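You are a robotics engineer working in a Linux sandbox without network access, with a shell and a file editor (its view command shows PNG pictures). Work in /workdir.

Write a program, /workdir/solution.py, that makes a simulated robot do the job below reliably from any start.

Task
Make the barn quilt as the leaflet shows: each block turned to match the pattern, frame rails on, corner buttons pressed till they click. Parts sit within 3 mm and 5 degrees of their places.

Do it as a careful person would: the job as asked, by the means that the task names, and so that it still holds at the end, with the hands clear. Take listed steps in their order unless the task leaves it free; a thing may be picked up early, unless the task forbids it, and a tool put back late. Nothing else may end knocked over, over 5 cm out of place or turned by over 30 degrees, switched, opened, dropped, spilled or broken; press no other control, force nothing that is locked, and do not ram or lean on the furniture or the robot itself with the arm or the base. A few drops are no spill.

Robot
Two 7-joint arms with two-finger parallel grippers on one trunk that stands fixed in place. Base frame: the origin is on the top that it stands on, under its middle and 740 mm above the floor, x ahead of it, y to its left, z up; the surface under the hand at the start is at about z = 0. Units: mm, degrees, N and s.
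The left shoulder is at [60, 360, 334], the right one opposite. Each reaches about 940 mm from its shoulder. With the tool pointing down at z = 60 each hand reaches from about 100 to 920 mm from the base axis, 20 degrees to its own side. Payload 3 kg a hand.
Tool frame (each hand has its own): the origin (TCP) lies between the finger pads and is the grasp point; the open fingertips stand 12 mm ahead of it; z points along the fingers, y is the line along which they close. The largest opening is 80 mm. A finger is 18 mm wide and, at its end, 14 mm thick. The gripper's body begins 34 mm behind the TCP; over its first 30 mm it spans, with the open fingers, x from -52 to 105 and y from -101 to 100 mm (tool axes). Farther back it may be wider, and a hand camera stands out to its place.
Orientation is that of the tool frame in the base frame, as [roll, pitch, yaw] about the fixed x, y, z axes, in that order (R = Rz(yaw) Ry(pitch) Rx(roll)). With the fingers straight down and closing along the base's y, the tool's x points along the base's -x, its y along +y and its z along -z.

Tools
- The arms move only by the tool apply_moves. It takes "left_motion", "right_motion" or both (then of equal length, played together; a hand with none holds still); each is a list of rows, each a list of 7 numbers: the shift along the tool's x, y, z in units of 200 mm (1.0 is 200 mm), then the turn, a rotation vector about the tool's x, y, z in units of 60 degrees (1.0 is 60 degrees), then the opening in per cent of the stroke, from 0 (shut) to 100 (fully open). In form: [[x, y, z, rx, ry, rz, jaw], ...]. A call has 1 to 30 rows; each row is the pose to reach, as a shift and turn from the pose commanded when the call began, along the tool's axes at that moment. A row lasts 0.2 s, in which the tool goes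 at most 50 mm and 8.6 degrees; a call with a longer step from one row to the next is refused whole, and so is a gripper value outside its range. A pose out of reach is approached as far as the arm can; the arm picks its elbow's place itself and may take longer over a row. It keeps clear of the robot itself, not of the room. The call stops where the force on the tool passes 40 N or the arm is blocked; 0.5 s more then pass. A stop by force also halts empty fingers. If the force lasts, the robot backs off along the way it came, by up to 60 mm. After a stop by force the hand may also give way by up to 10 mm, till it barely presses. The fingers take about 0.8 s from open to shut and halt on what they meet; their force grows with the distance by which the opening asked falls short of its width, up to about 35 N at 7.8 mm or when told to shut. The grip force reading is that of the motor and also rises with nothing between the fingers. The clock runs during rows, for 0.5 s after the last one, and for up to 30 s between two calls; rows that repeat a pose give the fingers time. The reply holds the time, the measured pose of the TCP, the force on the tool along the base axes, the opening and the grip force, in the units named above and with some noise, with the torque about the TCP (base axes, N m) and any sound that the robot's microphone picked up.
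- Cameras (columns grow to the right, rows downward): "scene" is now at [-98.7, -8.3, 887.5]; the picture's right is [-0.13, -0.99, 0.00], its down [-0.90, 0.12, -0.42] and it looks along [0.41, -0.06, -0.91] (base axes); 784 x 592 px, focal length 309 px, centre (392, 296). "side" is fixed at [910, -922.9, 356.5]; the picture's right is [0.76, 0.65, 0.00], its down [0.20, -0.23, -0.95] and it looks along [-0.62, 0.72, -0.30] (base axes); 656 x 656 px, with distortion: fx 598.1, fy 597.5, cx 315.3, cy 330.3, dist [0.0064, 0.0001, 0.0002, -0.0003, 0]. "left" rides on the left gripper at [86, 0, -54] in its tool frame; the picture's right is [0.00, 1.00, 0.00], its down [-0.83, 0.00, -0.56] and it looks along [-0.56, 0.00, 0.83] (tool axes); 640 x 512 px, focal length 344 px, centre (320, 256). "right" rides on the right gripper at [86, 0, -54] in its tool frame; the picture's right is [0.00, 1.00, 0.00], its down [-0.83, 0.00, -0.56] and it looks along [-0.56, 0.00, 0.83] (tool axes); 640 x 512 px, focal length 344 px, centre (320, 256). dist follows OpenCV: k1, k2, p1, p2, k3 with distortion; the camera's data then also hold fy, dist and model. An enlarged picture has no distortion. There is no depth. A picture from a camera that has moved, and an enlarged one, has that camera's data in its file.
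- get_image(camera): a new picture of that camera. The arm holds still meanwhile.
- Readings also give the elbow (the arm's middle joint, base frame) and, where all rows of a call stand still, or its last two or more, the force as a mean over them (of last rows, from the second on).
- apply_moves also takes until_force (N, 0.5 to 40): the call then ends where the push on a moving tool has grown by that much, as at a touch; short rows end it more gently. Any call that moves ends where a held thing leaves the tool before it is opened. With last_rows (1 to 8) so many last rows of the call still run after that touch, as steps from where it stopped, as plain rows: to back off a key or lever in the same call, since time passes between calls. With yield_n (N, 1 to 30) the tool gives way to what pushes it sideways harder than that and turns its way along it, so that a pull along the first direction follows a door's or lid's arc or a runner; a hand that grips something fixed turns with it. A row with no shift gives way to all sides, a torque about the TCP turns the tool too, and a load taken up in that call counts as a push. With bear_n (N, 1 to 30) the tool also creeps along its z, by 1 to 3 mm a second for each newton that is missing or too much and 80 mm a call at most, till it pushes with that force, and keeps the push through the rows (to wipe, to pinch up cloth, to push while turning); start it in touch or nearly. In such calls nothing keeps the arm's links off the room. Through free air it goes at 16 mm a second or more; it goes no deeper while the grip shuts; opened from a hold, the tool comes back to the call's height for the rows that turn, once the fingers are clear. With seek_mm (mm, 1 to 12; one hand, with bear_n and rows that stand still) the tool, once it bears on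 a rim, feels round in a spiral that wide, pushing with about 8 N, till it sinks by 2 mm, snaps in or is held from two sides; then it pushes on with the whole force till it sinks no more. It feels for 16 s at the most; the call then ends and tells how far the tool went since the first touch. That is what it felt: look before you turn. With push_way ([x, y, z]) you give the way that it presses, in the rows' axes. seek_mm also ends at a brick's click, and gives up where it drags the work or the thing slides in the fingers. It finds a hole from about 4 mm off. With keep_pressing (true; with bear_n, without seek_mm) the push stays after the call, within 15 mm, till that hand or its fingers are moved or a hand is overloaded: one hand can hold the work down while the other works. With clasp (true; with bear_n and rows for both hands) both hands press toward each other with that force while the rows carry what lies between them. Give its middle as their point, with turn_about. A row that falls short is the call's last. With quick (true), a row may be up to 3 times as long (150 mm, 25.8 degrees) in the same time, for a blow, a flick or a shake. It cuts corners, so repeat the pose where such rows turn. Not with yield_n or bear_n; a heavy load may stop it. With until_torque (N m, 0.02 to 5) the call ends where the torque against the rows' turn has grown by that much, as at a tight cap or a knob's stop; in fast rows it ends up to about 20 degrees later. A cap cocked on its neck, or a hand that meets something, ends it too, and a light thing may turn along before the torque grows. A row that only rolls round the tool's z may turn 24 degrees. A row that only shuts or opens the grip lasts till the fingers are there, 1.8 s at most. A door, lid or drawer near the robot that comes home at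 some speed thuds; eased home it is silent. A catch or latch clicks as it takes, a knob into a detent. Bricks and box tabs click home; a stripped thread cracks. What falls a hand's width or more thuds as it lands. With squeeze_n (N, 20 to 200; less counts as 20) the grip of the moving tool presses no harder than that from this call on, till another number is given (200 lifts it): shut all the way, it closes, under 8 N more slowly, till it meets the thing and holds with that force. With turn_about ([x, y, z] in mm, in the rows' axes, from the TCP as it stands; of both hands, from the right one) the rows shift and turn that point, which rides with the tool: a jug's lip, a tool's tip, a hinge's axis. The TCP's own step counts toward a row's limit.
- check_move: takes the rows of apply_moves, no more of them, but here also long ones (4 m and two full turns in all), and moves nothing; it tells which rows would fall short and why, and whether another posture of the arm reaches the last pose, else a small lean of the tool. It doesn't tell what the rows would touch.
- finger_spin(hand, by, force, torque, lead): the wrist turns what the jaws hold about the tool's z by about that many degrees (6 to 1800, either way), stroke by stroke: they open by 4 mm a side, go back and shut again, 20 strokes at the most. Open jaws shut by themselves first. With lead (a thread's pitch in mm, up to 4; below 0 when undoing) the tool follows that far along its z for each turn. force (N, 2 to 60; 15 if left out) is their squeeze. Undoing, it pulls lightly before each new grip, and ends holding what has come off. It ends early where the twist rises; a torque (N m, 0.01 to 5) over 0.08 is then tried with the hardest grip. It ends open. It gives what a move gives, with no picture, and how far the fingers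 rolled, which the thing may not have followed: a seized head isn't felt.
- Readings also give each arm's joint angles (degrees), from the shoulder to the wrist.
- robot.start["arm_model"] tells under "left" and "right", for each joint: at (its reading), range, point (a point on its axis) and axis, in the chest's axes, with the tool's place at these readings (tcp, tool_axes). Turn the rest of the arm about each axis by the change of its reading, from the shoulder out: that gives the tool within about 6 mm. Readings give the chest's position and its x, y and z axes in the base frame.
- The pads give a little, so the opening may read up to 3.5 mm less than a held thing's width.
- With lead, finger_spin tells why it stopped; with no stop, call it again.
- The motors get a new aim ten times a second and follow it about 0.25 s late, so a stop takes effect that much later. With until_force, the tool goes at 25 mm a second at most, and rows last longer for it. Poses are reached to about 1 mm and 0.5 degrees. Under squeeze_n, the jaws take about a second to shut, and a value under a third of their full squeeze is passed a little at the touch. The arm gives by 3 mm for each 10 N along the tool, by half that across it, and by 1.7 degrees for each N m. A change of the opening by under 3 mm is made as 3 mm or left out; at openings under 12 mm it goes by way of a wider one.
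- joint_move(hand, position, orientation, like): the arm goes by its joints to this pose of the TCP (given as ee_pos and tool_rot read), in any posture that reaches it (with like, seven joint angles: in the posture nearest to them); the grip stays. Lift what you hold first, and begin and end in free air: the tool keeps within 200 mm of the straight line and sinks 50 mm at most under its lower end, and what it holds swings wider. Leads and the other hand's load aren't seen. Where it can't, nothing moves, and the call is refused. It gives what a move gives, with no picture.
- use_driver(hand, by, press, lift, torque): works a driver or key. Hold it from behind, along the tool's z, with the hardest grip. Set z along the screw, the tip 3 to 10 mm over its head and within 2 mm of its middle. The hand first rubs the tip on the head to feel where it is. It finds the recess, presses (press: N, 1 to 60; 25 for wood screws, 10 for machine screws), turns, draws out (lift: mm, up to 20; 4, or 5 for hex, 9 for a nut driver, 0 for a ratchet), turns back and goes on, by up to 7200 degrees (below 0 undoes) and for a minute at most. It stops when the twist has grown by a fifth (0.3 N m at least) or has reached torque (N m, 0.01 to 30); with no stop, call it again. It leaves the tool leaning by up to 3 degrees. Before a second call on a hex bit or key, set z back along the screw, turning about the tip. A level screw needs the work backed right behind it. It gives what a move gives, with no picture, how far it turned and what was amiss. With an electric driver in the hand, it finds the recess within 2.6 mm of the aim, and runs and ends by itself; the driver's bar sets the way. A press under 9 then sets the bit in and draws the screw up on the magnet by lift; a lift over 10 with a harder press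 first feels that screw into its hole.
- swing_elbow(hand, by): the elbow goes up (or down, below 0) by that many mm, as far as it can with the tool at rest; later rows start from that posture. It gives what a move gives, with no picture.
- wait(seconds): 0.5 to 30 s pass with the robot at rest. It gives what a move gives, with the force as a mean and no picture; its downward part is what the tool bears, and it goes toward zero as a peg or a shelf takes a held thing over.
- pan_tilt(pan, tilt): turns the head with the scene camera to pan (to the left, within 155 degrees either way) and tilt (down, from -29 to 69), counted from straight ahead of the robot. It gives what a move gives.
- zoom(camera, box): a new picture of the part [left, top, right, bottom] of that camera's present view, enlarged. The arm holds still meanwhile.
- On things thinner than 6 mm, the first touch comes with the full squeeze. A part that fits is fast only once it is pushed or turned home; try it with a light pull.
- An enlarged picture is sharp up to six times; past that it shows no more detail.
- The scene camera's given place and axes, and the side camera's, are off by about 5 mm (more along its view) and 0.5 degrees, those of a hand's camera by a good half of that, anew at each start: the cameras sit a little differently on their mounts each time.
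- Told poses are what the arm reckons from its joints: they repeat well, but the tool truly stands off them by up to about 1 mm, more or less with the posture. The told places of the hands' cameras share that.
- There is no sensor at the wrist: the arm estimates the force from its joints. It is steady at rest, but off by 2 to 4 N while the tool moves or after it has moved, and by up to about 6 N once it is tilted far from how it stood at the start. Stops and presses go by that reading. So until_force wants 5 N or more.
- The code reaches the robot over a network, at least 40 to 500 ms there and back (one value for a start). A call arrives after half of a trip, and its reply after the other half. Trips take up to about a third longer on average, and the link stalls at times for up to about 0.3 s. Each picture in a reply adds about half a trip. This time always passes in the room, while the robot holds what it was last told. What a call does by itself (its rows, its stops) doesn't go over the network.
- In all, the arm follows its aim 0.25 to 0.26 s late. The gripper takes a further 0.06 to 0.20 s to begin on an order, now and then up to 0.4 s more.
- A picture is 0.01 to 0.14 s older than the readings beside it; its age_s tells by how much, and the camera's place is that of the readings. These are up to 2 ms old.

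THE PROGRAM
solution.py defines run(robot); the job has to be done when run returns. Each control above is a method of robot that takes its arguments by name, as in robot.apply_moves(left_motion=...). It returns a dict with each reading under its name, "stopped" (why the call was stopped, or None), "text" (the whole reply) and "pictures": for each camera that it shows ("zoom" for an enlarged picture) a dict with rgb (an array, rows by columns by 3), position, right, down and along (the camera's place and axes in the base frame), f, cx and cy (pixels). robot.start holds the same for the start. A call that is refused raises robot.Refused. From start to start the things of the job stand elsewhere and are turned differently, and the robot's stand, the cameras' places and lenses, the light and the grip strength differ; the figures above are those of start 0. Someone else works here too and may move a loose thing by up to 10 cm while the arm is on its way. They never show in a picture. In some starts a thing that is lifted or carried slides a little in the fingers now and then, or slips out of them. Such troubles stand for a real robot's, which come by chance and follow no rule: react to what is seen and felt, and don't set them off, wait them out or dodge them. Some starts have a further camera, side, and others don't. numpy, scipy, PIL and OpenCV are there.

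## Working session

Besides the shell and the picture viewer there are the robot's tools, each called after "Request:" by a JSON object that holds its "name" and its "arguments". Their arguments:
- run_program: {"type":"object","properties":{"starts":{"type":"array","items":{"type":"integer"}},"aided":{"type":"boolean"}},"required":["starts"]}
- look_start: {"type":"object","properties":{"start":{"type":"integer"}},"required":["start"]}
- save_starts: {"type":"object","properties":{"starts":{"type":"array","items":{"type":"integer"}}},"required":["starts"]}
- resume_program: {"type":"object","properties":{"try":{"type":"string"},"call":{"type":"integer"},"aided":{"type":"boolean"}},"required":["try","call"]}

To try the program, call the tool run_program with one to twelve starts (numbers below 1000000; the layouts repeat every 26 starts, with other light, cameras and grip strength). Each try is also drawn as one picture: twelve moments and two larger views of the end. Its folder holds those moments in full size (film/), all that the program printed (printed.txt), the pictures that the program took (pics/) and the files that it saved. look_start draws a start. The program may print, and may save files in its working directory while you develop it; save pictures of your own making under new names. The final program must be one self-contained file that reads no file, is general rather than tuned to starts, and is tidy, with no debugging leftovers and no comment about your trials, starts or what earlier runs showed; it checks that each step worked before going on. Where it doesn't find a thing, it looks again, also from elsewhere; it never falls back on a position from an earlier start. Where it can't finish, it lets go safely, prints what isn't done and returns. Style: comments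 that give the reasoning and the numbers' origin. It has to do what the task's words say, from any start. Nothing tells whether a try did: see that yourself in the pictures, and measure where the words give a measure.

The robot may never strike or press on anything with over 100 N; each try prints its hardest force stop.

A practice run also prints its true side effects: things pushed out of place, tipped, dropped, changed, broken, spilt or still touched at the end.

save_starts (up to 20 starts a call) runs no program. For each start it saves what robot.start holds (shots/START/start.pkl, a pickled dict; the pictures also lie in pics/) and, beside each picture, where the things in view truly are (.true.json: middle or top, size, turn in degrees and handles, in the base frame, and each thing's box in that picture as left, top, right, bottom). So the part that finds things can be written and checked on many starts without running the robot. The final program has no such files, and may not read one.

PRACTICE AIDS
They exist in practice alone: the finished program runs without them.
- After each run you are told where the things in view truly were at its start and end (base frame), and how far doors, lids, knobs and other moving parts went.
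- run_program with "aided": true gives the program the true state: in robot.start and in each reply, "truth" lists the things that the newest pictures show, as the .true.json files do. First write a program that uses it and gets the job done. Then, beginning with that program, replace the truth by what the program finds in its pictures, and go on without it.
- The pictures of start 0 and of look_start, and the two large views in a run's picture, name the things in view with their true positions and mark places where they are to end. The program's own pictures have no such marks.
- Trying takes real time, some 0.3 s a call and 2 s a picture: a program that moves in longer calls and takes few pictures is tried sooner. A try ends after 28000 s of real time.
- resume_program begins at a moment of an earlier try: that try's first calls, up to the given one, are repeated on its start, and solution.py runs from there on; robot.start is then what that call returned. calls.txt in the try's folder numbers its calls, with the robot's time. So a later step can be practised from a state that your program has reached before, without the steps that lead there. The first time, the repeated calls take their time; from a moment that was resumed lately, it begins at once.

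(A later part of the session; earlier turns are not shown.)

View /workdir/dev/a.png

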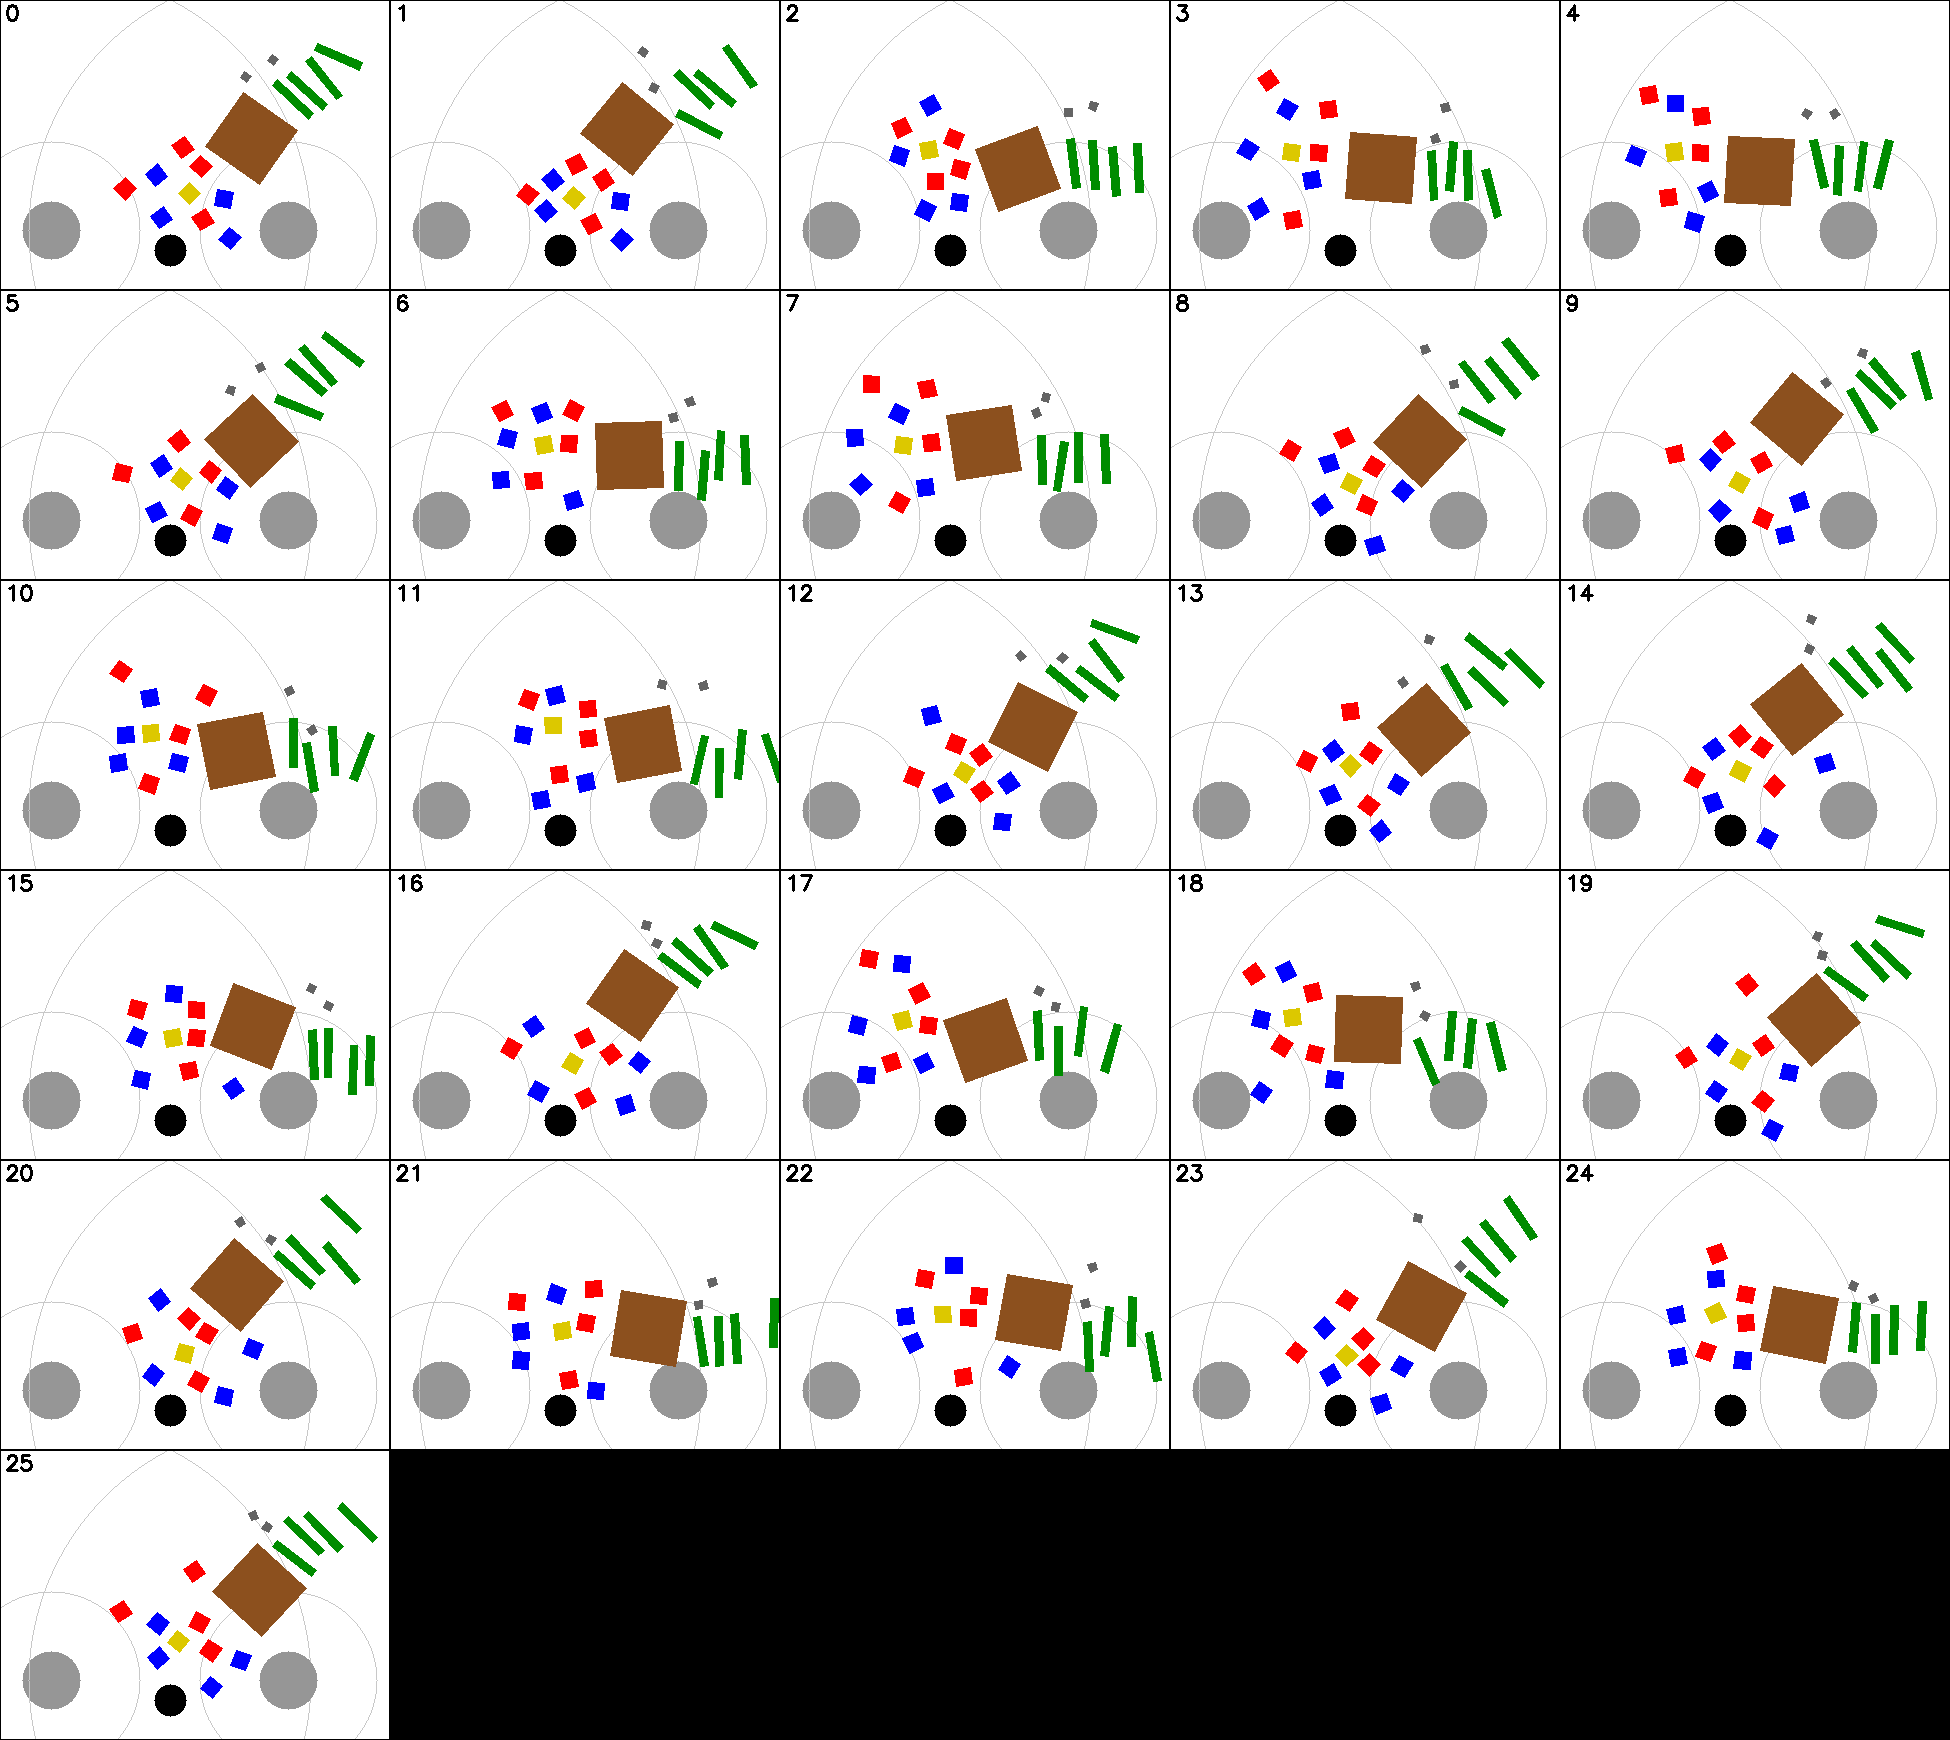

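```bash
cd /workdir; cat > dev/base0.py <<'E'
import numpy as np, cv2, pickle, time
from scipy.spatial.transform import Rotation as Rot
def pose(p,R):
    T=np.eye(4);T[:3,:3]=R;T[:3,3]=p;return T
def down(yaw,tilt=0,roll=0):
    return (Rot.from_euler('z',yaw,degrees=True)*Rot.from_matrix(np.diag([-1.,1,-1]))*Rot.from_euler('yx',[tilt,roll],degrees=True)).as_matrix()
def tp(r,h): return pose(r[h+'_ee_pos'],Rot.from_euler('xyz',r[h+'_tool_rot'],degrees=True).as_matrix())
class X:
    def __init__(s,robot):
        s.robot=robot;s.r=robot.start;s.cmd={h:tp(s.r,h) for h in('left','right')};s.jaw={'left':100,'right':100};s.log=[]
    def rows(s,h,Ts,step=45,ang=8,jaw=None):
        T0=s.cmd[h];a=T0;out=[]
        if jaw is None: jaw=s.jaw[h]
        for b in Ts:
            rv=Rot.from_matrix(a[:3,:3].T@b[:3,:3]).as_rotvec()
            n=int(max(1,np.ceil(np.linalg.norm(b[:3,3]-a[:3,3])/step),np.ceil(np.degrees(np.linalg.norm(rv))/ang)))
            for k in range(1,n+1):
                T=pose(a[:3,3]+(b[:3,3]-a[:3,3])*k/n,a[:3,:3]@Rot.from_rotvec(rv*k/n).as_matrix())
                D=np.linalg.inv(T0)@T
                out.append([*(D[:3,3]/200),*(Rot.from_matrix(D[:3,:3]).as_rotvec(degrees=True)/60),jaw])
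            a=b
        return [[float(v) for v in r] for r in out]
    def go(s,h,*Ts,jaw=None,step=45,**kw):
        if jaw is not None: s.jaw[h]=jaw
        rows=s.rows(h,Ts,step=step)
        if len(rows)>30:
            r=rows[27];T=s.cmd[h]@pose(np.array(r[:3])*200,Rot.from_rotvec(np.array(r[3:6])*60,degrees=True).as_matrix())
            s.go(h,T,step=step);return s.go(h,Ts[-1],step=step,**kw)
        s.r=s.robot.apply_moves(**{h+'_motion':rows},**kw)
        s.cmd[h]=Ts[-1] if not s.r['stopped'] else tp(s.r,h)
        print(h,'go',np.round(Ts[-1][:3,3],1),'->',s.r[h+'_ee_pos'],s.r[h+'_tool_rot'],s.r[h+'_joint angles'],s.r[h+'_contact_force'],s.r[h+'_width'],s.r['stopped'],s.r['time_s'])
        return s.r
    def check(s,h,*Ts):
        return s.robot.check_move(**{h+'_motion':s.rows(h,Ts,step=1e4,ang=90)})
    def jm(s,h,T,like=None):
        kw={} if like is None else {'like':[float(v) for v in like]}
        s.r=s.robot.joint_move(hand=h,position=[float(v) for v in T[:3,3]],orientation=[float(v) for v in Rot.from_matrix(T[:3,:3]).as_euler('xyz',degrees=True)],**kw)
        s.cmd[h]=T
        print(h,'jm',np.round(T[:3,3],1),'->',s.r[h+'_ee_pos'],s.r[h+'_tool_rot'],s.r[h+'_joint angles'],s.r['stopped'],s.r['time_s'])
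        return s.r
    def snap(s,cam,name,box=None):
        r=s.robot.get_image(camera=cam) if box is None else s.robot.zoom(camera=cam,box=box)
        p=dict(r['pictures'][cam if box is None else 'zoom'])
        pickle.dump({'pic':p,'r':{k:v for k,v in s.r.items() if k!='pictures'},'truth':r.get('truth')},open(name+'.pkl','wb'))
        cv2.imwrite(name+'.png',p['rgb'][:,:,::-1]);return p
E
cat dev/base0.py > solution.py; cat >> solution.py <<'E'
def run(robot):
    x=X(robot)
    print([a for a in dir(robot) if not a.startswith('__')])
    t=time.time()
    r=x.go('left',pose([400,100,320],down(-30)))
    print(time.time()-t,r['text'],list(r),type(r['pictures']),list(r['pictures']))
    for T in [pose([300,-100,30],down(-60)),pose([150,-330,50],down(-60)),pose([40,-30,30],down(-60)),pose([900,-300,30],down(-60)),pose([60,250,30],down(-60))]:
        t=time.time();r=x.check('left',T);print(time.time()-t,r)
    for T in [pose([250,-360,30],down(0)),pose([200,-360,30],down(0)),pose([200,-360,30],down(0,30)),pose([200,-360,30],down(0,-30))]:
        t=time.time();r=x.check('right',T);print(time.time()-t,r)
    t=time.time();r=x.jm('right',pose([100,-720,400],down(-80)));print(time.time()-t,r['text'])
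    t=time.time();r=robot.get_image(camera='scene');print(time.time()-t,r['text'],list(r))
    t=time.time();r=robot.wait(seconds=0.5);print(time.time()-t,r['text'],list(r))
    t=time.time();r=robot.pan_tilt(pan=0,tilt=69);print(time.time()-t,r['text'],list(r),list(r['pictures']))
    x.snap('scene','s0')
    x.snap('side','side0')
    x.go('left',pose([250,150,200],down(-130,20)))
    x.snap('left','l0')
    x.go('left',pose([250,150,200],down(-130,50)))
    x.snap('left','l1')
E
```

```text
(no output)
```

Request:
{"name": "run_program", "arguments": {"starts": [3]}}

```text
start 3: the program ran to its end; ended at 21 s after 20 calls; force stops 0; side effects: none; picture: runs/004_start3/film.png
truly, at the start (base frame, mm): quilt backing board middle [249.0, -124.0, 14.0], turned -94.0 degrees; yellow block middle [296.0, 146.0, 10.0], turned -97.0 degrees; blue striped block middle [212.0, 84.0, 10.0], turned 11.0 degrees; blue striped block middle [304.0, 279.0, 10.0], turned -122.0 degrees; blue striped block middle [425.0, 160.0, 10.0], turned 59.0 degrees; blue striped block middle [124.0, 247.0, 10.0], turned -149.0 degrees; red triangle block middle [513.0, 216.0, 10.0], turned 124.0 degrees; red triangle block middle [90.0, 142.0, 10.0], turned -80.0 degrees; red triangle block middle [294.0, 64.0, 10.0], turned 179.0 degrees; red triangle block middle [426.0, 35.0, 10.0], turned 5.0 degrees; green frame rail middle [226.0, -281.0, 10.0], turned 3.0 degrees; green frame rail middle [253.0, -337.0, 10.0], turned -5.0 degrees; green frame rail middle [226.0, -388.0, 10.0], turned 1.0 degrees; green frame rail middle [172.0, -460.0, 10.0], turned 15.0 degrees; white corner button middle [337.0, -288.0, 16.0], turned -71.0 degrees; white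 corner button middle [431.0, -319.0, 16.0], turned -76.0 degrees
truly, at the end (base frame, mm): quilt backing board middle [249.0, -124.0, 14.0], turned -94.0 degrees; yellow block middle [296.0, 146.0, 10.0], turned -97.0 degrees; blue striped block middle [212.0, 84.0, 10.0], turned 11.0 degrees; blue striped block middle [304.0, 279.0, 10.0], turned -122.0 degrees; blue striped block middle [425.0, 160.0, 10.0], turned 59.0 degrees; blue striped block middle [124.0, 247.0, 10.0], turned -149.0 degrees; red triangle block middle [513.0, 216.0, 10.0], turned 124.0 degrees; red triangle block middle [90.0, 142.0, 10.0], turned -80.0 degrees; red triangle block middle [294.0, 64.0, 10.0], turned 179.0 degrees; red triangle block middle [426.0, 35.0, 10.0], turned 5.0 degrees; green frame rail middle [226.0, -281.0, 10.0], turned 3.0 degrees; green frame rail middle [253.0, -337.0, 10.0], turned -5.0 degrees; green frame rail middle [226.0, -388.0, 10.0], turned 1.0 degrees; green frame rail middle [172.0, -460.0, 10.0], turned 15.0 degrees; white corner button middle [337.0, -288.0, 16.0], turned -71.0 degrees; white corner button middle [431.0, -319.0, 16.0], turned -76.0 degrees
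tact_force: [-0.2, 2.2, 0.1]
left_mean force: [-0.29, 2.21, 0.1]
left_moment: [-0.28, 0.22, -0.1]
left_width: 80.0
left_grip_force: 0.1
left_joint angles: [25.0, -20.1, 11.7, 141.3, 4.9, 58.6, 3.6]
left_elbow: [23.0, 359.0, 659.2]
right_ee_pos: [100.6, -720.5, 400.0]
right_tool_rot: [179.8, -0.1, 100.2]
right_contact_force: [2.5, 0.7, -0.1]
right_mean force: [2.52, 0.69, -0.07]
right_moment: [0.12, 0.21, 0.04]
right_width: 80.0
right_grip_force: 0.1
right_joint angles: [-58.5, -38.2, -20.6, 142.0, -12.8, 74.9, 8.4]
right_elbow: [-35.0, -259.9, 630.1]
chest position: [-0.1, -0.0, 333.9]
chest axes: [[1.0, 0.0, 0.0], [0.0, 1.0, 0.0], [0.0, 0.0, 1.0]]
head pan, tilt: [-15.0, 67.7] ['stopped', 'text', 'time_s', 'left_ee_pos', 'left_tool_rot', 'left_contact_force', 'left_mean force', 'left_moment', 'left_width', 'left_grip_force', 'left_joint angles', 'left_elbow', 'right_ee_pos', 'right_tool_rot', 'right_contact_force', 'right_mean force', 'right_moment', 'right_width', 'right_grip_force', 'right_joint angles', 'right_elbow', 'chest position', 'chest axes', 'head pan, tilt', 'pictures']
2.9134294986724854 time_s: 12.5
left_ee_pos: [400.9, 99.3, 321.1]
left_tool_rot: [-179.9, -0.1, 150.1]
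left_contact_force: [-0.3, 2.3, 0.0]
left_moment: [-0.31, 0.21, -0.11]
left_width: 80.0
left_grip_force: 0.2
left_joint angles: [25.0, -20.1, 11.7, 141.3, 4.9, 58.6, 3.6]
left_elbow: [23.0, 359.0, 659.2]
right_ee_pos: [100.6, -720.5, 400.0]
right_tool_rot: [179.8, -0.1, 100.2]
right_contact_force: [2.5, 0.7, 0.0]
right_moment: [0.12, 0.21, 0.05]
right_width: 80.0
right_grip_force: 0.0
right_joint angles: [-58.5, -38.2, -20.6, 142.0, -12.8, 74.9, 8.4]
right_elbow: [-35.0, -259.9, 630.1]
chest position: [-0.1, -0.0, 333.9]
chest axes: [[1.0, 0.0, 0.0], [0.0, 1.0, 0.0], [0.0, 0.0, 1.0]]
head pan, tilt: [0.0, 68.7] ['stopped', 'text', 'time_s', 'left_ee_pos', 'left_tool_rot', 'left_contact_force', 'left_moment', 'left_width', 'left_grip_force', 'left_joint angles', 'left_elbow', 'right_ee_pos', 'right_tool_rot', 'right_contact_force', 'right_moment', 'right_width', 'right_grip_force', 'right_joint angles', 'right_elbow', 'chest position', 'chest axes', 'head pan, tilt', 'pictures'] []
left go [250. 150. 200.] -> [249.9, 150.1, 200.4] [179.9, -20.1, 50.1] [45.4, -33.2, 13.5, 171.4, -16.2, 48.0, -62.0] [1.2, 1.3, -0.7] 80.0 None 18.0
left go [250. 150. 200.] -> [249.9, 149.8, 200.6] [-179.9, -49.8, 49.8] [38.5, -19.8, 34.9, 162.5, -34.2, 66.1, -37.9] [2.0, 0.5, -3.8] 80.0 None 20.4
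```

```bash
cd /workdir; grep -v -E "^(left|right)_|^chest" runs/004_start3/printed.txt | cut -c1-900; cat runs/004_start3/calls.txt; ls runs/004_start3/pics; cd runs/004_start3; python3 -c "
import cv2,numpy as np,glob
f=lambda n: cv2.resize(cv2.imread(n+'.png'),None,fx=1,fy=1)
def pad(a): 
    o=np.zeros((660,790,3),np.uint8);o[:a.shape[0],:a.shape[1]]=a;return o
cv2.imwrite('/workdir/dev/a.png',np.vstack([np.hstack([pad(f('s0')),pad(f('side0'))]),np.hstack([pad(f('l0')),pad(f('l1'))])]))
"
```

```text
['Refused', '_answer', '_n', 'start']
left go [400. 100. 320.] -> [400.9, 99.2, 321.2] [-179.9, -0.1, 150.1] [25.0, -20.1, 11.7, 141.3, 4.8, 58.6, 3.6] [-0.4, 2.4, 0.0] 80.0 None 2.8
5.002570867538452 time_s: 2.8
left joints allow a turn about the tool's z of: [260.0, -150.0]
head pan, tilt: [-15.0, 67.7] ['stopped', 'text', 'time_s', 'left_ee_pos', 'left_tool_rot', 'left_contact_force', 'left_moment', 'left_width', 'left_grip_force', 'left_joint angles', 'left_elbow', 'right_ee_pos', 'right_tool_rot', 'right_contact_force', 'right_moment', 'right_width', 'right_grip_force', 'right_joint angles', 'right_elbow', "left joints allow a turn about the tool's z of", 'chest position', 'chest axes', 'head pan, tilt', 'pictures'] <class 'dict'> []
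0.7249166965484619 {'stopped': None, 'text': 'every row is in reach', 'every row is in reach': '', 'pictures': {}}
1.390559196472168 {'stopped': None, 'text': "left hand would fall short: row 1 (row 1: the arm would meet the robot's body; short by 134.0 mm and 7.0 degrees; no clear posture reaches the last pose from here)", 'left hand would fall short': "row 1 (row 1: the arm would meet the robot's body; short by 134.0 mm and 7.0 degrees; no clear posture reaches the last pose from here)", 'pictures': {}}
1.2166967391967773 {'stopped': None, 'text': "left hand would fall short: row 1 (row 1: the arm would meet the robot's body; short by 54.0 mm and 3.0 degrees; no clear posture reaches the last pose from here)", 'left hand would fall short': "row 1 (row 1: the arm would meet the robot's body; short by 54.0 mm and 3.0 degrees; no clear posture reaches the last pose from here)", 'pictures': {}}
1.4278273582458496 {'stopped': None, 'text': 'left hand would fall short: row 1 (row 1: the arm is stretched; short by 288.0 mm and 12.0 degrees; no clear posture reaches the last pose from here)', 'left hand would fall short': 'row 1 (row 1: the arm is stretched; short by 288.0 mm and 12.0 degrees; no clear posture reaches the last pose from here)', 'pictures': {}}
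0.980330228805542 {'stopped': None, 'text': 'left hand would fall short: row 1 (row 1: joint 2, 4 at its end (1 is at the shoulder); short by 235.0 mm and 15.0 degrees; no clear posture reaches the last pose from here)', 'left hand would fall short': 'row 1 (row 1: joint 2, 4 at its end (1 is at the shoulder); short by 235.0 mm and 15.0 degrees; no clear posture reaches the last pose from here)', 'pictures': {}}
1.038139820098877 {'stopped': None, 'text': "right hand would fall short: row 1 (row 1: the arm would meet the robot's body; short by 142.0 mm and 0.0 degrees; no clear posture reaches the last pose from here; it does with the tool turned by [0.0, 15.0, 0.0] degrees about the base axes)", 'right hand would fall short': "row 1 (row 1: the arm would meet the robot's body; short by 142.0 mm and 0.0 degrees; no clear posture reaches the last pose from here; it does with the tool turned by [0.0, 15.0, 0.0] degrees about the base axes)", 'pictures': {}}
1.7008373737335205 {'stopped': None, 'text': 'right hand would fall short: row 1 (row 1: joint 2, 4 at its end (1 is at the shoulder); short by 185.0 mm and 0.0 degrees; no clear posture reaches the last pose from here)', 'right hand would fall short': 'row 1 (row 1: joint 2, 4 at its end (1 is at the shoulder); short by 185.0 mm and 0.0 degrees; no clear posture reaches the last pose from here)', 'pictures': {}}
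1.078028917312622 {'stopped': None, 'text': "right hand would fall short: row 1 (row 1: the arm would meet the robot's body; short by 44.0 mm and 3.0 degrees; no clear posture reaches the last pose from here; it does with the tool turned by [0.0, 15.0, 0.0] degrees about the base axes)", 'right hand would fall short': "row 1 (row 1: the arm would meet the robot's body; short by 44.0 mm and 3.0 degrees; no clear posture reaches the last pose from here; it does with the tool turned by [0.0, 15.0, 0.0] degrees about the base axes)", 'pictures': {}}
0.9676928520202637 {'stopped': None, 'text': 'right hand would fall short: row 1 (row 1: joint 4 at its end (1 is at the shoulder); short by 246.0 mm and 18.0 degrees; no clear posture reaches the last pose from here)', 'right hand would fall short': 'row 1 (row 1: joint 4 at its end (1 is at the shoulder); short by 246.0 mm and 18.0 degrees; no clear posture reaches the last pose from here)', 'pictures': {}}
right jm [ 100. -720.  400.] -> [100.6, -720.5, 399.9] [179.8, -0.1, 100.2] [-58.5, -38.2, -20.5, 142.0, -12.8, 74.9, 8.4] None 9.0
5.5429956912994385 time_s: 9.0
head pan, tilt: [-15.0, 67.7]
2.0695083141326904 taken ['stopped', 'text', 'taken', 'pictures']
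2.9138708114624023 time_s: 11.0
head pan, tilt: [-15.0, 67.7] ['stopped', 'text', 'time_s', 'left_ee_pos', 'left_tool_rot', 'left_contact_force', 'left_mean force', 'left_moment', 'left_width', 'left_grip_force', 'left_joint angles', 'left_elbow', 'right_ee_pos', 'right_tool_rot', 'right_contact_force', 'right_mean force', 'right_moment', 'right_width', 'right_grip_force', 'right_joint angles', 'right_elbow', 'chest position', 'chest axes', 'head pan, tilt', 'pictures']
2.9134294986724854 time_s: 12.5
head pan, tilt: [0.0, 68.7] ['stopped', 'text', 'time_s', 'left_ee_pos', 'left_tool_rot', 'left_contact_force', 'left_moment', 'left_width', 'left_grip_force', 'left_joint angles', 'left_elbow', 'right_ee_pos', 'right_tool_rot', 'right_contact_force', 'right_moment', 'right_width', 'right_grip_force', 'right_joint angles', 'right_elbow', 'chest position', 'chest axes', 'head pan, tilt', 'pictures'] []
left go [250. 150. 200.] -> [249.9, 150.1, 200.4] [179.9, -20.1, 50.1] [45.4, -33.2, 13.5, 171.4, -16.2, 48.0, -62.0] [1.2, 1.3, -0.7] 80.0 None 18.0
left go [250. 150. 200.] -> [249.9, 149.8, 200.6] [-179.9, -49.8, 49.8] [38.5, -19.8, 34.9, 162.5, -34.2, 66.1, -37.9] [2.0, 0.5, -3.8] 80.0 None 20.4
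1 2.8 s apply_moves
2 3.1 s check_move
3 3.5 s check_move
4 3.9 s check_move
5 4.4 s check_move
6 4.8 s check_move
7 5.2 s check_move
8 5.5 s check_move
9 5.9 s check_move
10 6.2 s check_move
11 9.0 s joint_move
12 9.4 s get_image
13 11.0 s wait
14 12.5 s pan_tilt
15 12.9 s get_image
16 13.5 s get_image
17 18.0 s apply_moves
18 18.3 s get_image
19 20.4 s apply_moves
20 20.7 s get_image
000_left.json
000_left.png
000_right.json
000_right.png
000_scene.json
000_scene.png
000_side.json
000_side.png
013_scene.json
013_scene.png
016_scene.json
016_scene.png
017_side.json
017_side.png
020_left.json
020_left.png
022_left.json
022_left.png
```

View /workdir/dev/a.png

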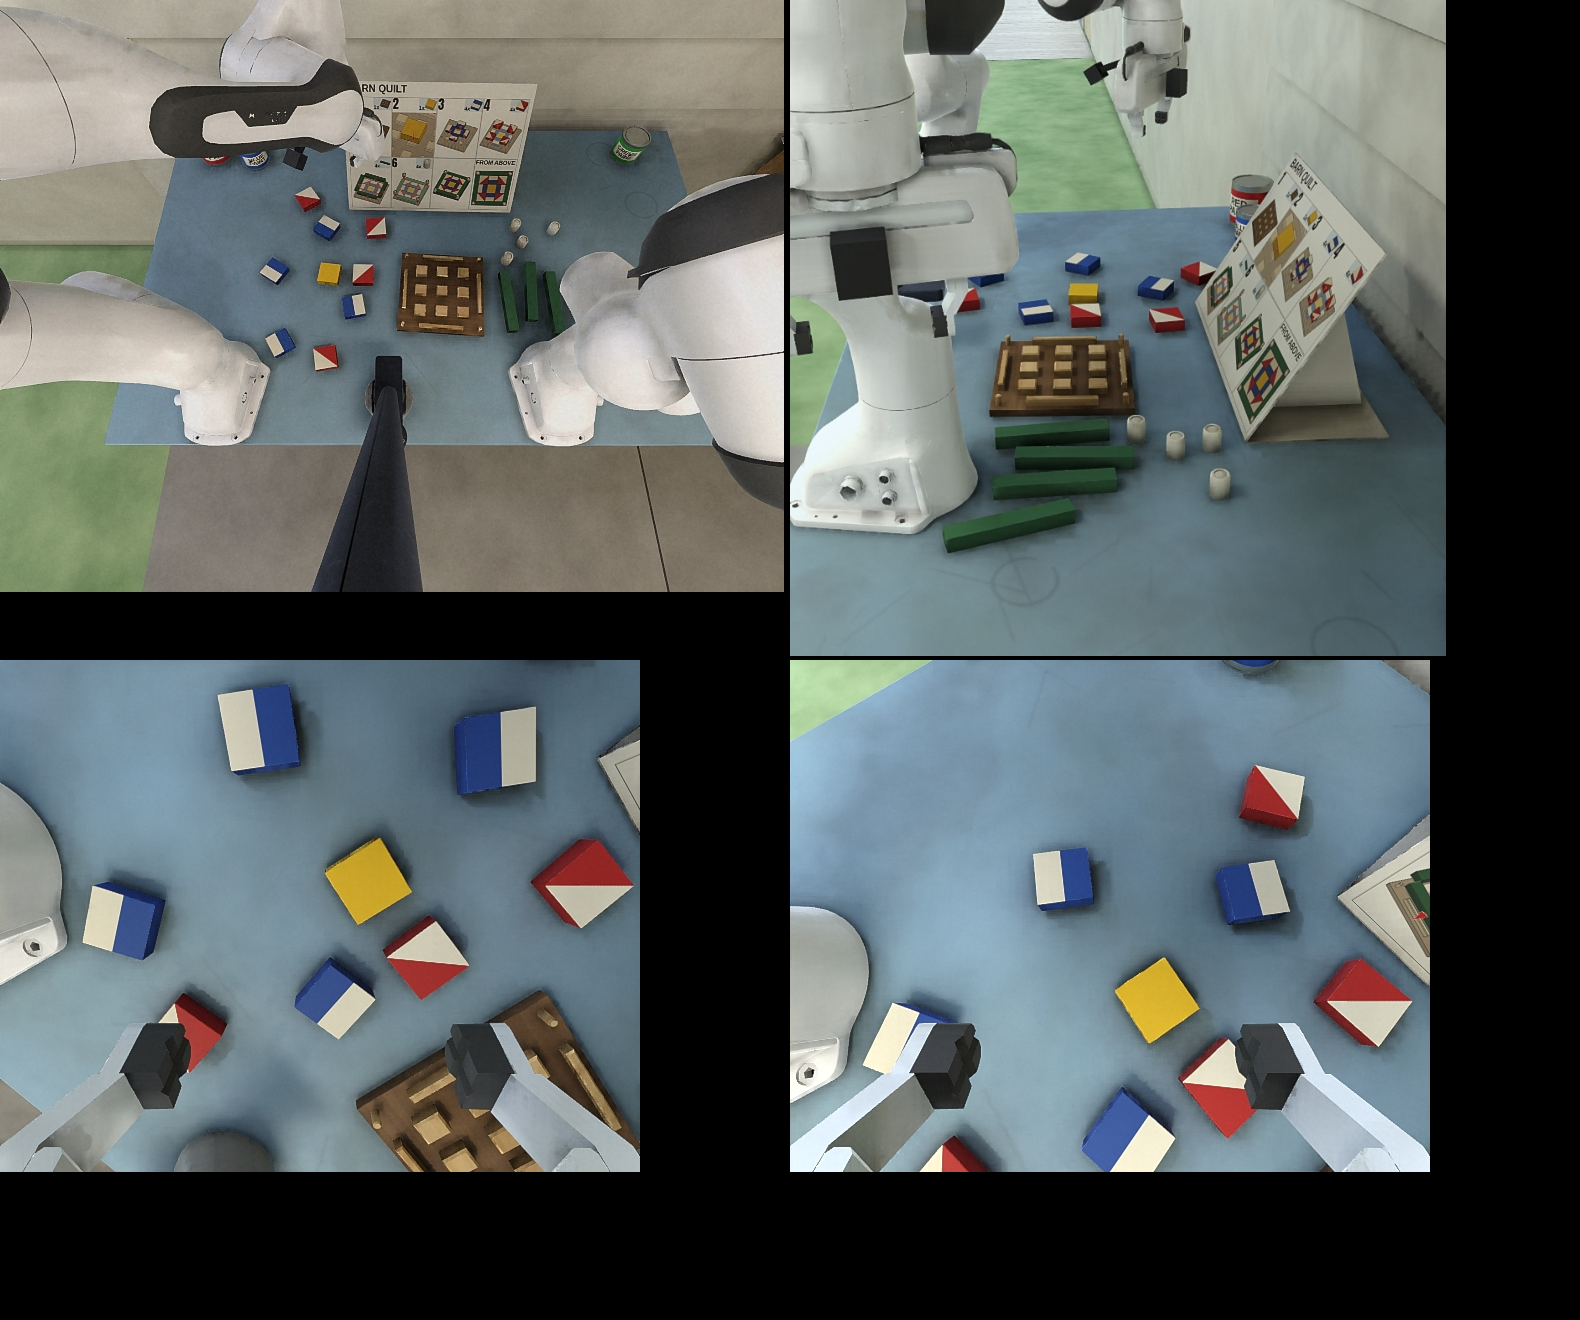

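```bash
cd /workdir; cat > dev/kin0.py <<'E'
import numpy as np
SIDE={'left':1,'right':-1}
def to_p(h,q):
    q=np.radians(np.asarray(q,float)); s=-SIDE[h]
    return q*np.array([s,1,s,-1,s,-1,s])+np.radians([0,0,0,0,0,180,45])
DH=[(0,333,0),(0,0,-90),(0,316,90),(82.5,0,90),(-82.5,384,-90),(0,0,90),(88,0,90)]
def frames(h,q):
    p=to_p(h,q);T=np.eye(4);T[:3,3]=[60,360*SIDE[h],1];out=[T]
    for (a,d,al),t in zip(DH,p):
        ca,sa=np.cos(np.radians(al)),np.sin(np.radians(al));c,s=np.cos(t),np.sin(t)
        T=T@np.array([[c,-s,0,a],[s*ca,c*ca,-sa,-d*sa],[s*sa,c*sa,ca,d*ca],[0,0,0,1]]);out.append(T)
    t=np.radians(135);c,s=np.cos(t),np.sin(t)
    out.append(T@np.array([[c,-s,0,0],[s,c,0,0],[0,0,1,207],[0,0,0,1]]))
    return out
if __name__=='__main__':
    import pickle
    from scipy.spatial.transform import Rotation as Rot
    for i in range(0,30,3):
        s=pickle.load(open(f'/workdir/shots/{i}/start.pkl','rb'))
        for h in SIDE:
            F=frames(h,s['arm_model'][h]['at']);R=Rot.from_euler('xyz',s[h+'_tool_rot'],degrees=True).as_matrix()
            print(i,h,np.round(F[-1][:3,3]-s[h+'_ee_pos'],2),np.round(Rot.from_matrix(F[-1][:3,:3].T@R).as_rotvec(degrees=True),2),np.round(F[4][:3,3]-s[h+'_elbow'],1))
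E
python3 dev/kin0.py
cat dev/base0.py > solution.py; cat >> solution.py <<'E'
def show(x,name,yaw):
    x.go('right',pose([640,-560,200],down(-46)))
    x.go('right',pose([720,-660,230],down(-46,-80)))
    p=x.snap('side',name+'_full')
    d=tp(x.r,'right')[:3,3]-p['position'];u=p['cx']+p['f']*(d@p['right'])/(d@p['along']);v=p['cy']+p['f']*(d@p['down'])/(d@p['along'])
    w=170 if name=='rail' else 70
    x.snap('side',name+'_under',[int(u-w),int(v-w),int(u+w),int(v+w)])
    if name=='rail':
        x.snap('side',name+'_under2',[int(u-70),int(v-140),int(u+70),int(v)])
    x.go('right',pose([640,-560,200],down(-46)))
def run(robot):
    x=X(robot)
    x.go('left',pose([400,120,330],down(-30)))
    k=0
    for yaw,p,t in [(0,[400,-250,150],0),(55,[370,-200,120],10),(-35,[400,-290,170],0),(120,[300,-190,150],0),(20,[420,-230,200],30)]:
        x.go('right',pose(p,down(yaw,t)));x.snap('right','board%d'%k);k+=1
        if k==1:
            x.snap('right','boardz0',[120,40,380,248]);x.snap('right','boardz1',[320,40,580,248])
    for name,p,yaw,z in [('rail',[585,-511],67,22),('button',[577,-311],30,32),('block',[253,-95],47,22)]:
        x.go('right',pose([*p,140],down(yaw)),jaw=100 if name=='block' else 55)
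        x.snap('right',name+'_over')
        x.go('right',pose([*p,z+30],down(yaw)))
        x.snap('right',name+'_near')
        x.go('right',pose([*p,z],down(yaw)))
        print(x.go('right',x.cmd['right'],jaw=0)['text'])
        x.snap('right',name+'_grip')
        x.go('right',pose([*p,140],down(yaw)))
        x.snap('right',name+'_held')
        show(x,name,yaw)
        x.go('right',pose([*p,140],down(yaw)))
        x.snap('right',name+'_held2')
        x.go('right',pose([*p,z+.5],down(yaw)))
        x.go('right',x.cmd['right'],jaw=100 if name=='block' else 55)
        x.go('right',pose([*p,140],down(yaw)))
    x.go('right',pose([380,-330,260],down(20)))
    x.jm('left',pose([200,170,200],down(-130,-25)))
    x.snap('left','mast0')
    x.jm('left',pose([120,160,250],down(-100,-25)))
    x.snap('left','mast1')
E
```

```text
0 left [-0.01 -0.09 -0.18] [ 0.02 -0.01  0.06] [0.5 0.2 0.3]
0 right [ 0.17 -0.01 -0.05] [ 0.01 -0.04  0.01] [ 0.4  0.1 -0.1]
3 left [0.1  0.14 0.3 ] [-0.    0.01  0.  ] [ 0.3 -0.4  0.4]
3 right [ 0.07 -0.03  0.03] [-0.01 -0.04 -0.06] [0.1 0.3 0.2]
6 left [0.07 0.04 0.07] [-0.02  0.04 -0.04] [0.1 0.7 0.6]
6 right [ 0.01 -0.01 -0.1 ] [ 0.01  0.01 -0.02] [-0.   0.5 -0.5]
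9 left [ 0.1   0.15 -0.18] [ 0.02 -0.01  0.06] [ 0.1 -0.3  0.2]
9 right [0.04 0.05 0.12] [ 0.01 -0.02  0.04] [ 0.3  0.3 -0.1]
12 left [0.18 0.17 0.12] [0.01 0.02 0.04] [-0.4  0.2  0.2]
12 right [-0.    0.29  0.11] [ 0.04  0.05 -0.02] [-0.2 -0.3 -0.1]
15 left [ 0.08 -0.19  0.08] [-0.02  0.02 -0.03] [-0.5 -0.4 -0.2]
15 right [ 0.08 -0.13  0.02] [ 0.01 -0.01  0.04] [-0.2 -0.2 -0.4]
18 left [ 0.02  0.12 -0.14] [ 0.01 -0.05  0.04] [-0.   0.4  0.2]
18 right [ 0.09 -0.08 -0.12] [-0.04 -0.   -0.04] [0.3 0.1 0.1]
21 left [-0.06  0.08  0.04] [ 0.04 -0.04  0.01] [0.3 0.1 0.1]
21 right [-0.03 -0.03 -0.04] [0.01 0.   0.05] [-0.5  0.2 -0.4]
24 left [-0.15  0.11  0.13] [-0.02 -0.02 -0.05] [-0.4 -0.4  0.1]
24 right [ 0.09  0.02 -0.16] [ 0.04  0.01 -0.01] [-0.1 -0.3  0.4]
27 left [-0.06  0.09  0.04] [ 0.03 -0.03  0.03] [-0.2 -0.2  0.2]
27 right [0.32 0.01 0.14] [ 0.02 -0.   -0.03] [-0.2  0.3  0.3]
```

Request:
{"name": "run_program", "arguments": {"starts": [0], "aided": true}}

```text
start 0: the program crashed; ended at 114 s after 73 calls; force stops 0; side effects: none; picture: runs/005_start0/film.png
truly, at the start (base frame, mm): quilt backing board middle [338.0, -248.0, 14.0], turned -35.0 degrees; yellow block middle [171.0, -59.0, 10.0], turned -43.0 degrees; blue striped block middle [154.0, -164.0, 10.0], turned 79.0 degrees; blue striped block middle [98.0, 26.0, 10.0], turned -53.0 degrees; blue striped block middle [227.0, 41.0, 10.0], turned 130.0 degrees; blue striped block middle [35.0, -182.0, 10.0], turned -131.0 degrees; red triangle block middle [186.0, 136.0, 10.0], turned 135.0 degrees; red triangle block middle [92.0, -100.0, 10.0], turned -58.0 degrees; red triangle block middle [253.0, -95.0, 10.0], turned -133.0 degrees; red triangle block middle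 [311.0, -40.0, 10.0], turned 36.0 degrees; green frame rail middle [456.0, -373.0, 10.0], turned 47.0 degrees; green frame rail middle [481.0, -415.0, 10.0], turned 48.0 degrees; green frame rail middle [520.0, -467.0, 10.0], turned 39.0 degrees; green frame rail middle [585.0, -511.0, 10.0], turned 67.0 degrees; white corner button middle [525.0, -229.0, 16.0], turned -39.0 degrees; white corner button middle [577.0, -311.0, 16.0], turned -40.0 degrees
truly, at the end (base frame, mm): quilt backing board middle [338.0, -248.0, 14.0], turned -35.0 degrees; yellow block middle [171.0, -59.0, 10.0], turned -43.0 degrees; blue striped block middle [154.0, -164.0, 10.0], turned 79.0 degrees; blue striped block middle [98.0, 26.0, 10.0], turned -53.0 degrees; blue striped block middle [227.0, 41.0, 10.0], turned 130.0 degrees; blue striped block middle [35.0, -182.0, 10.0], turned -131.0 degrees; red triangle block middle [186.0, 136.0, 10.0], turned 135.0 degrees; red triangle block middle [92.0, -100.0, 10.0], turned -58.0 degrees; red triangle block middle [253.0, -95.0, 10.0], turned -133.0 degrees; red triangle block middle [311.0, -40.0, 10.0], turned 36.0 degrees; green frame rail middle [456.0, -373.0, 10.0], turned 47.0 degrees; green frame rail middle [481.0, -415.0, 10.0], turned 48.0 degrees; green frame rail middle [520.0, -467.0, 10.0], turned 39.0 degrees; green frame rail middle [585.0, -512.0, 10.0], turned 67.0 degrees; white corner button middle [525.0, -229.0, 16.0], turned -39.0 degrees; white corner button middle [599.0, -385.0, 16.0], turned -40.0 degrees
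 -270.0]
chest position: [-0.1, -0.2, 333.9]
chest axes: [[1.0, 0.0, 0.0], [0.0, 1.0, 0.0], [0.0, 0.0, 1.0]]
head pan, tilt: [-7.7, 65.3]
right go [253. -95. 140.] -> [252.3, -94.7, 140.4] [179.8, -0.2, -133.0] [25.3, -16.2, 34.3, 168.4, 20.9, 26.9, -7.4] [0.6, -0.3, -0.8] 48.4 None 91.2
right go [ 640. -560.  200.] -> [640.4, -559.7, 199.7] [-180.0, 0.1, 134.0] [-20.7, 19.9, 1.9, 112.2, -0.9, 47.8, 27.7] [0.7, 1.8, 1.9] 48.4 None 95.3
right go [ 720. -660.  230.] -> [722.4, -656.3, 231.3] [-179.9, 79.8, 134.3] [40.4, 92.7, -85.0, 117.1, -9.7, -31.6, 100.6] [-2.1, 2.0, 1.7] 48.4 None 98.4
right go [ 640. -560.  200.] -> [640.6, -559.2, 200.6] [179.7, 0.0, 134.2] [-19.0, 19.9, 0.0, 112.2, 0.4, 47.8, 26.6] [0.2, 1.0, -0.7] 48.4 None 102.3
right go [253. -95. 140.] -> [252.5, -94.8, 140.3] [-179.9, 0.0, -133.1] [28.5, -15.8, 30.5, 168.7, 18.0, 26.1, -5.1] [0.1, 1.3, 0.4] 48.4 None 106.0
right go [253.  -95.   22.5] -> [253.3, -95.2, 22.4] [180.0, 0.1, -133.2] [40.7, 17.0, 2.2, 162.3, -44.5, 0.9, 40.5] [-1.0, 0.9, -0.8] 48.4 None 107.9
right go [253.  -95.   22.5] -> [253.0, -95.2, 22.5] [180.0, 0.1, -133.2] [40.8, 17.0, 2.2, 162.3, -44.4, 1.0, 40.5] [-1.0, 0.8, -0.6] 80.1 None 109.3
right go [253. -95. 140.] -> [253.8, -93.7, 139.9] [-179.9, 0.1, -133.2] [25.9, -15.8, 33.5, 168.4, 19.6, 26.2, -6.2] [0.6, 1.6, 1.2] 80.1 None 111.6
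right go [ 380. -330.  260.] -> [381.3, -329.9, 259.7] [-180.0, -0.3, -159.8] [0.1, -35.9, 5.7, 163.7, 4.1, 52.4, -18.0] [0.7, 0.2, 0.2] 80.1 None 113.9
Traceback (most recent call last):
  File "solution.py", line 81, in run
    x.jm('left',pose([200,170,200],down(-130,-25)))
    ~~~~^^^^^^^^^^^^^^^^^^^^^^^^^^^^^^^^^^^^^^^^^^^
  File "solution.py", line 37, in jm
    s.r=s.robot.joint_move(hand=h,position=[float(v) for v in T[:3,3]],orientation=[float(v) for v in Rot.from_matrix(T[:3,:3]).as_euler('xyz',degrees=True)],**kw)
        ~~~~~~~~~~~~~~~~~~^^^^^^^^^^^^^^^^^^^^^^^^^^^^^^^^^^^^^^^^^^^^^^^^^^^^^^^^^^^^^^^^^^^^^^^^^^^^^^^^^^^^^^^^^^^^^^^^^^^^^^^^^^^^^^^^^^^^^^^^^^^^^^^^^^^^^^^^^
Refused: it found no way there; nothing moved
```

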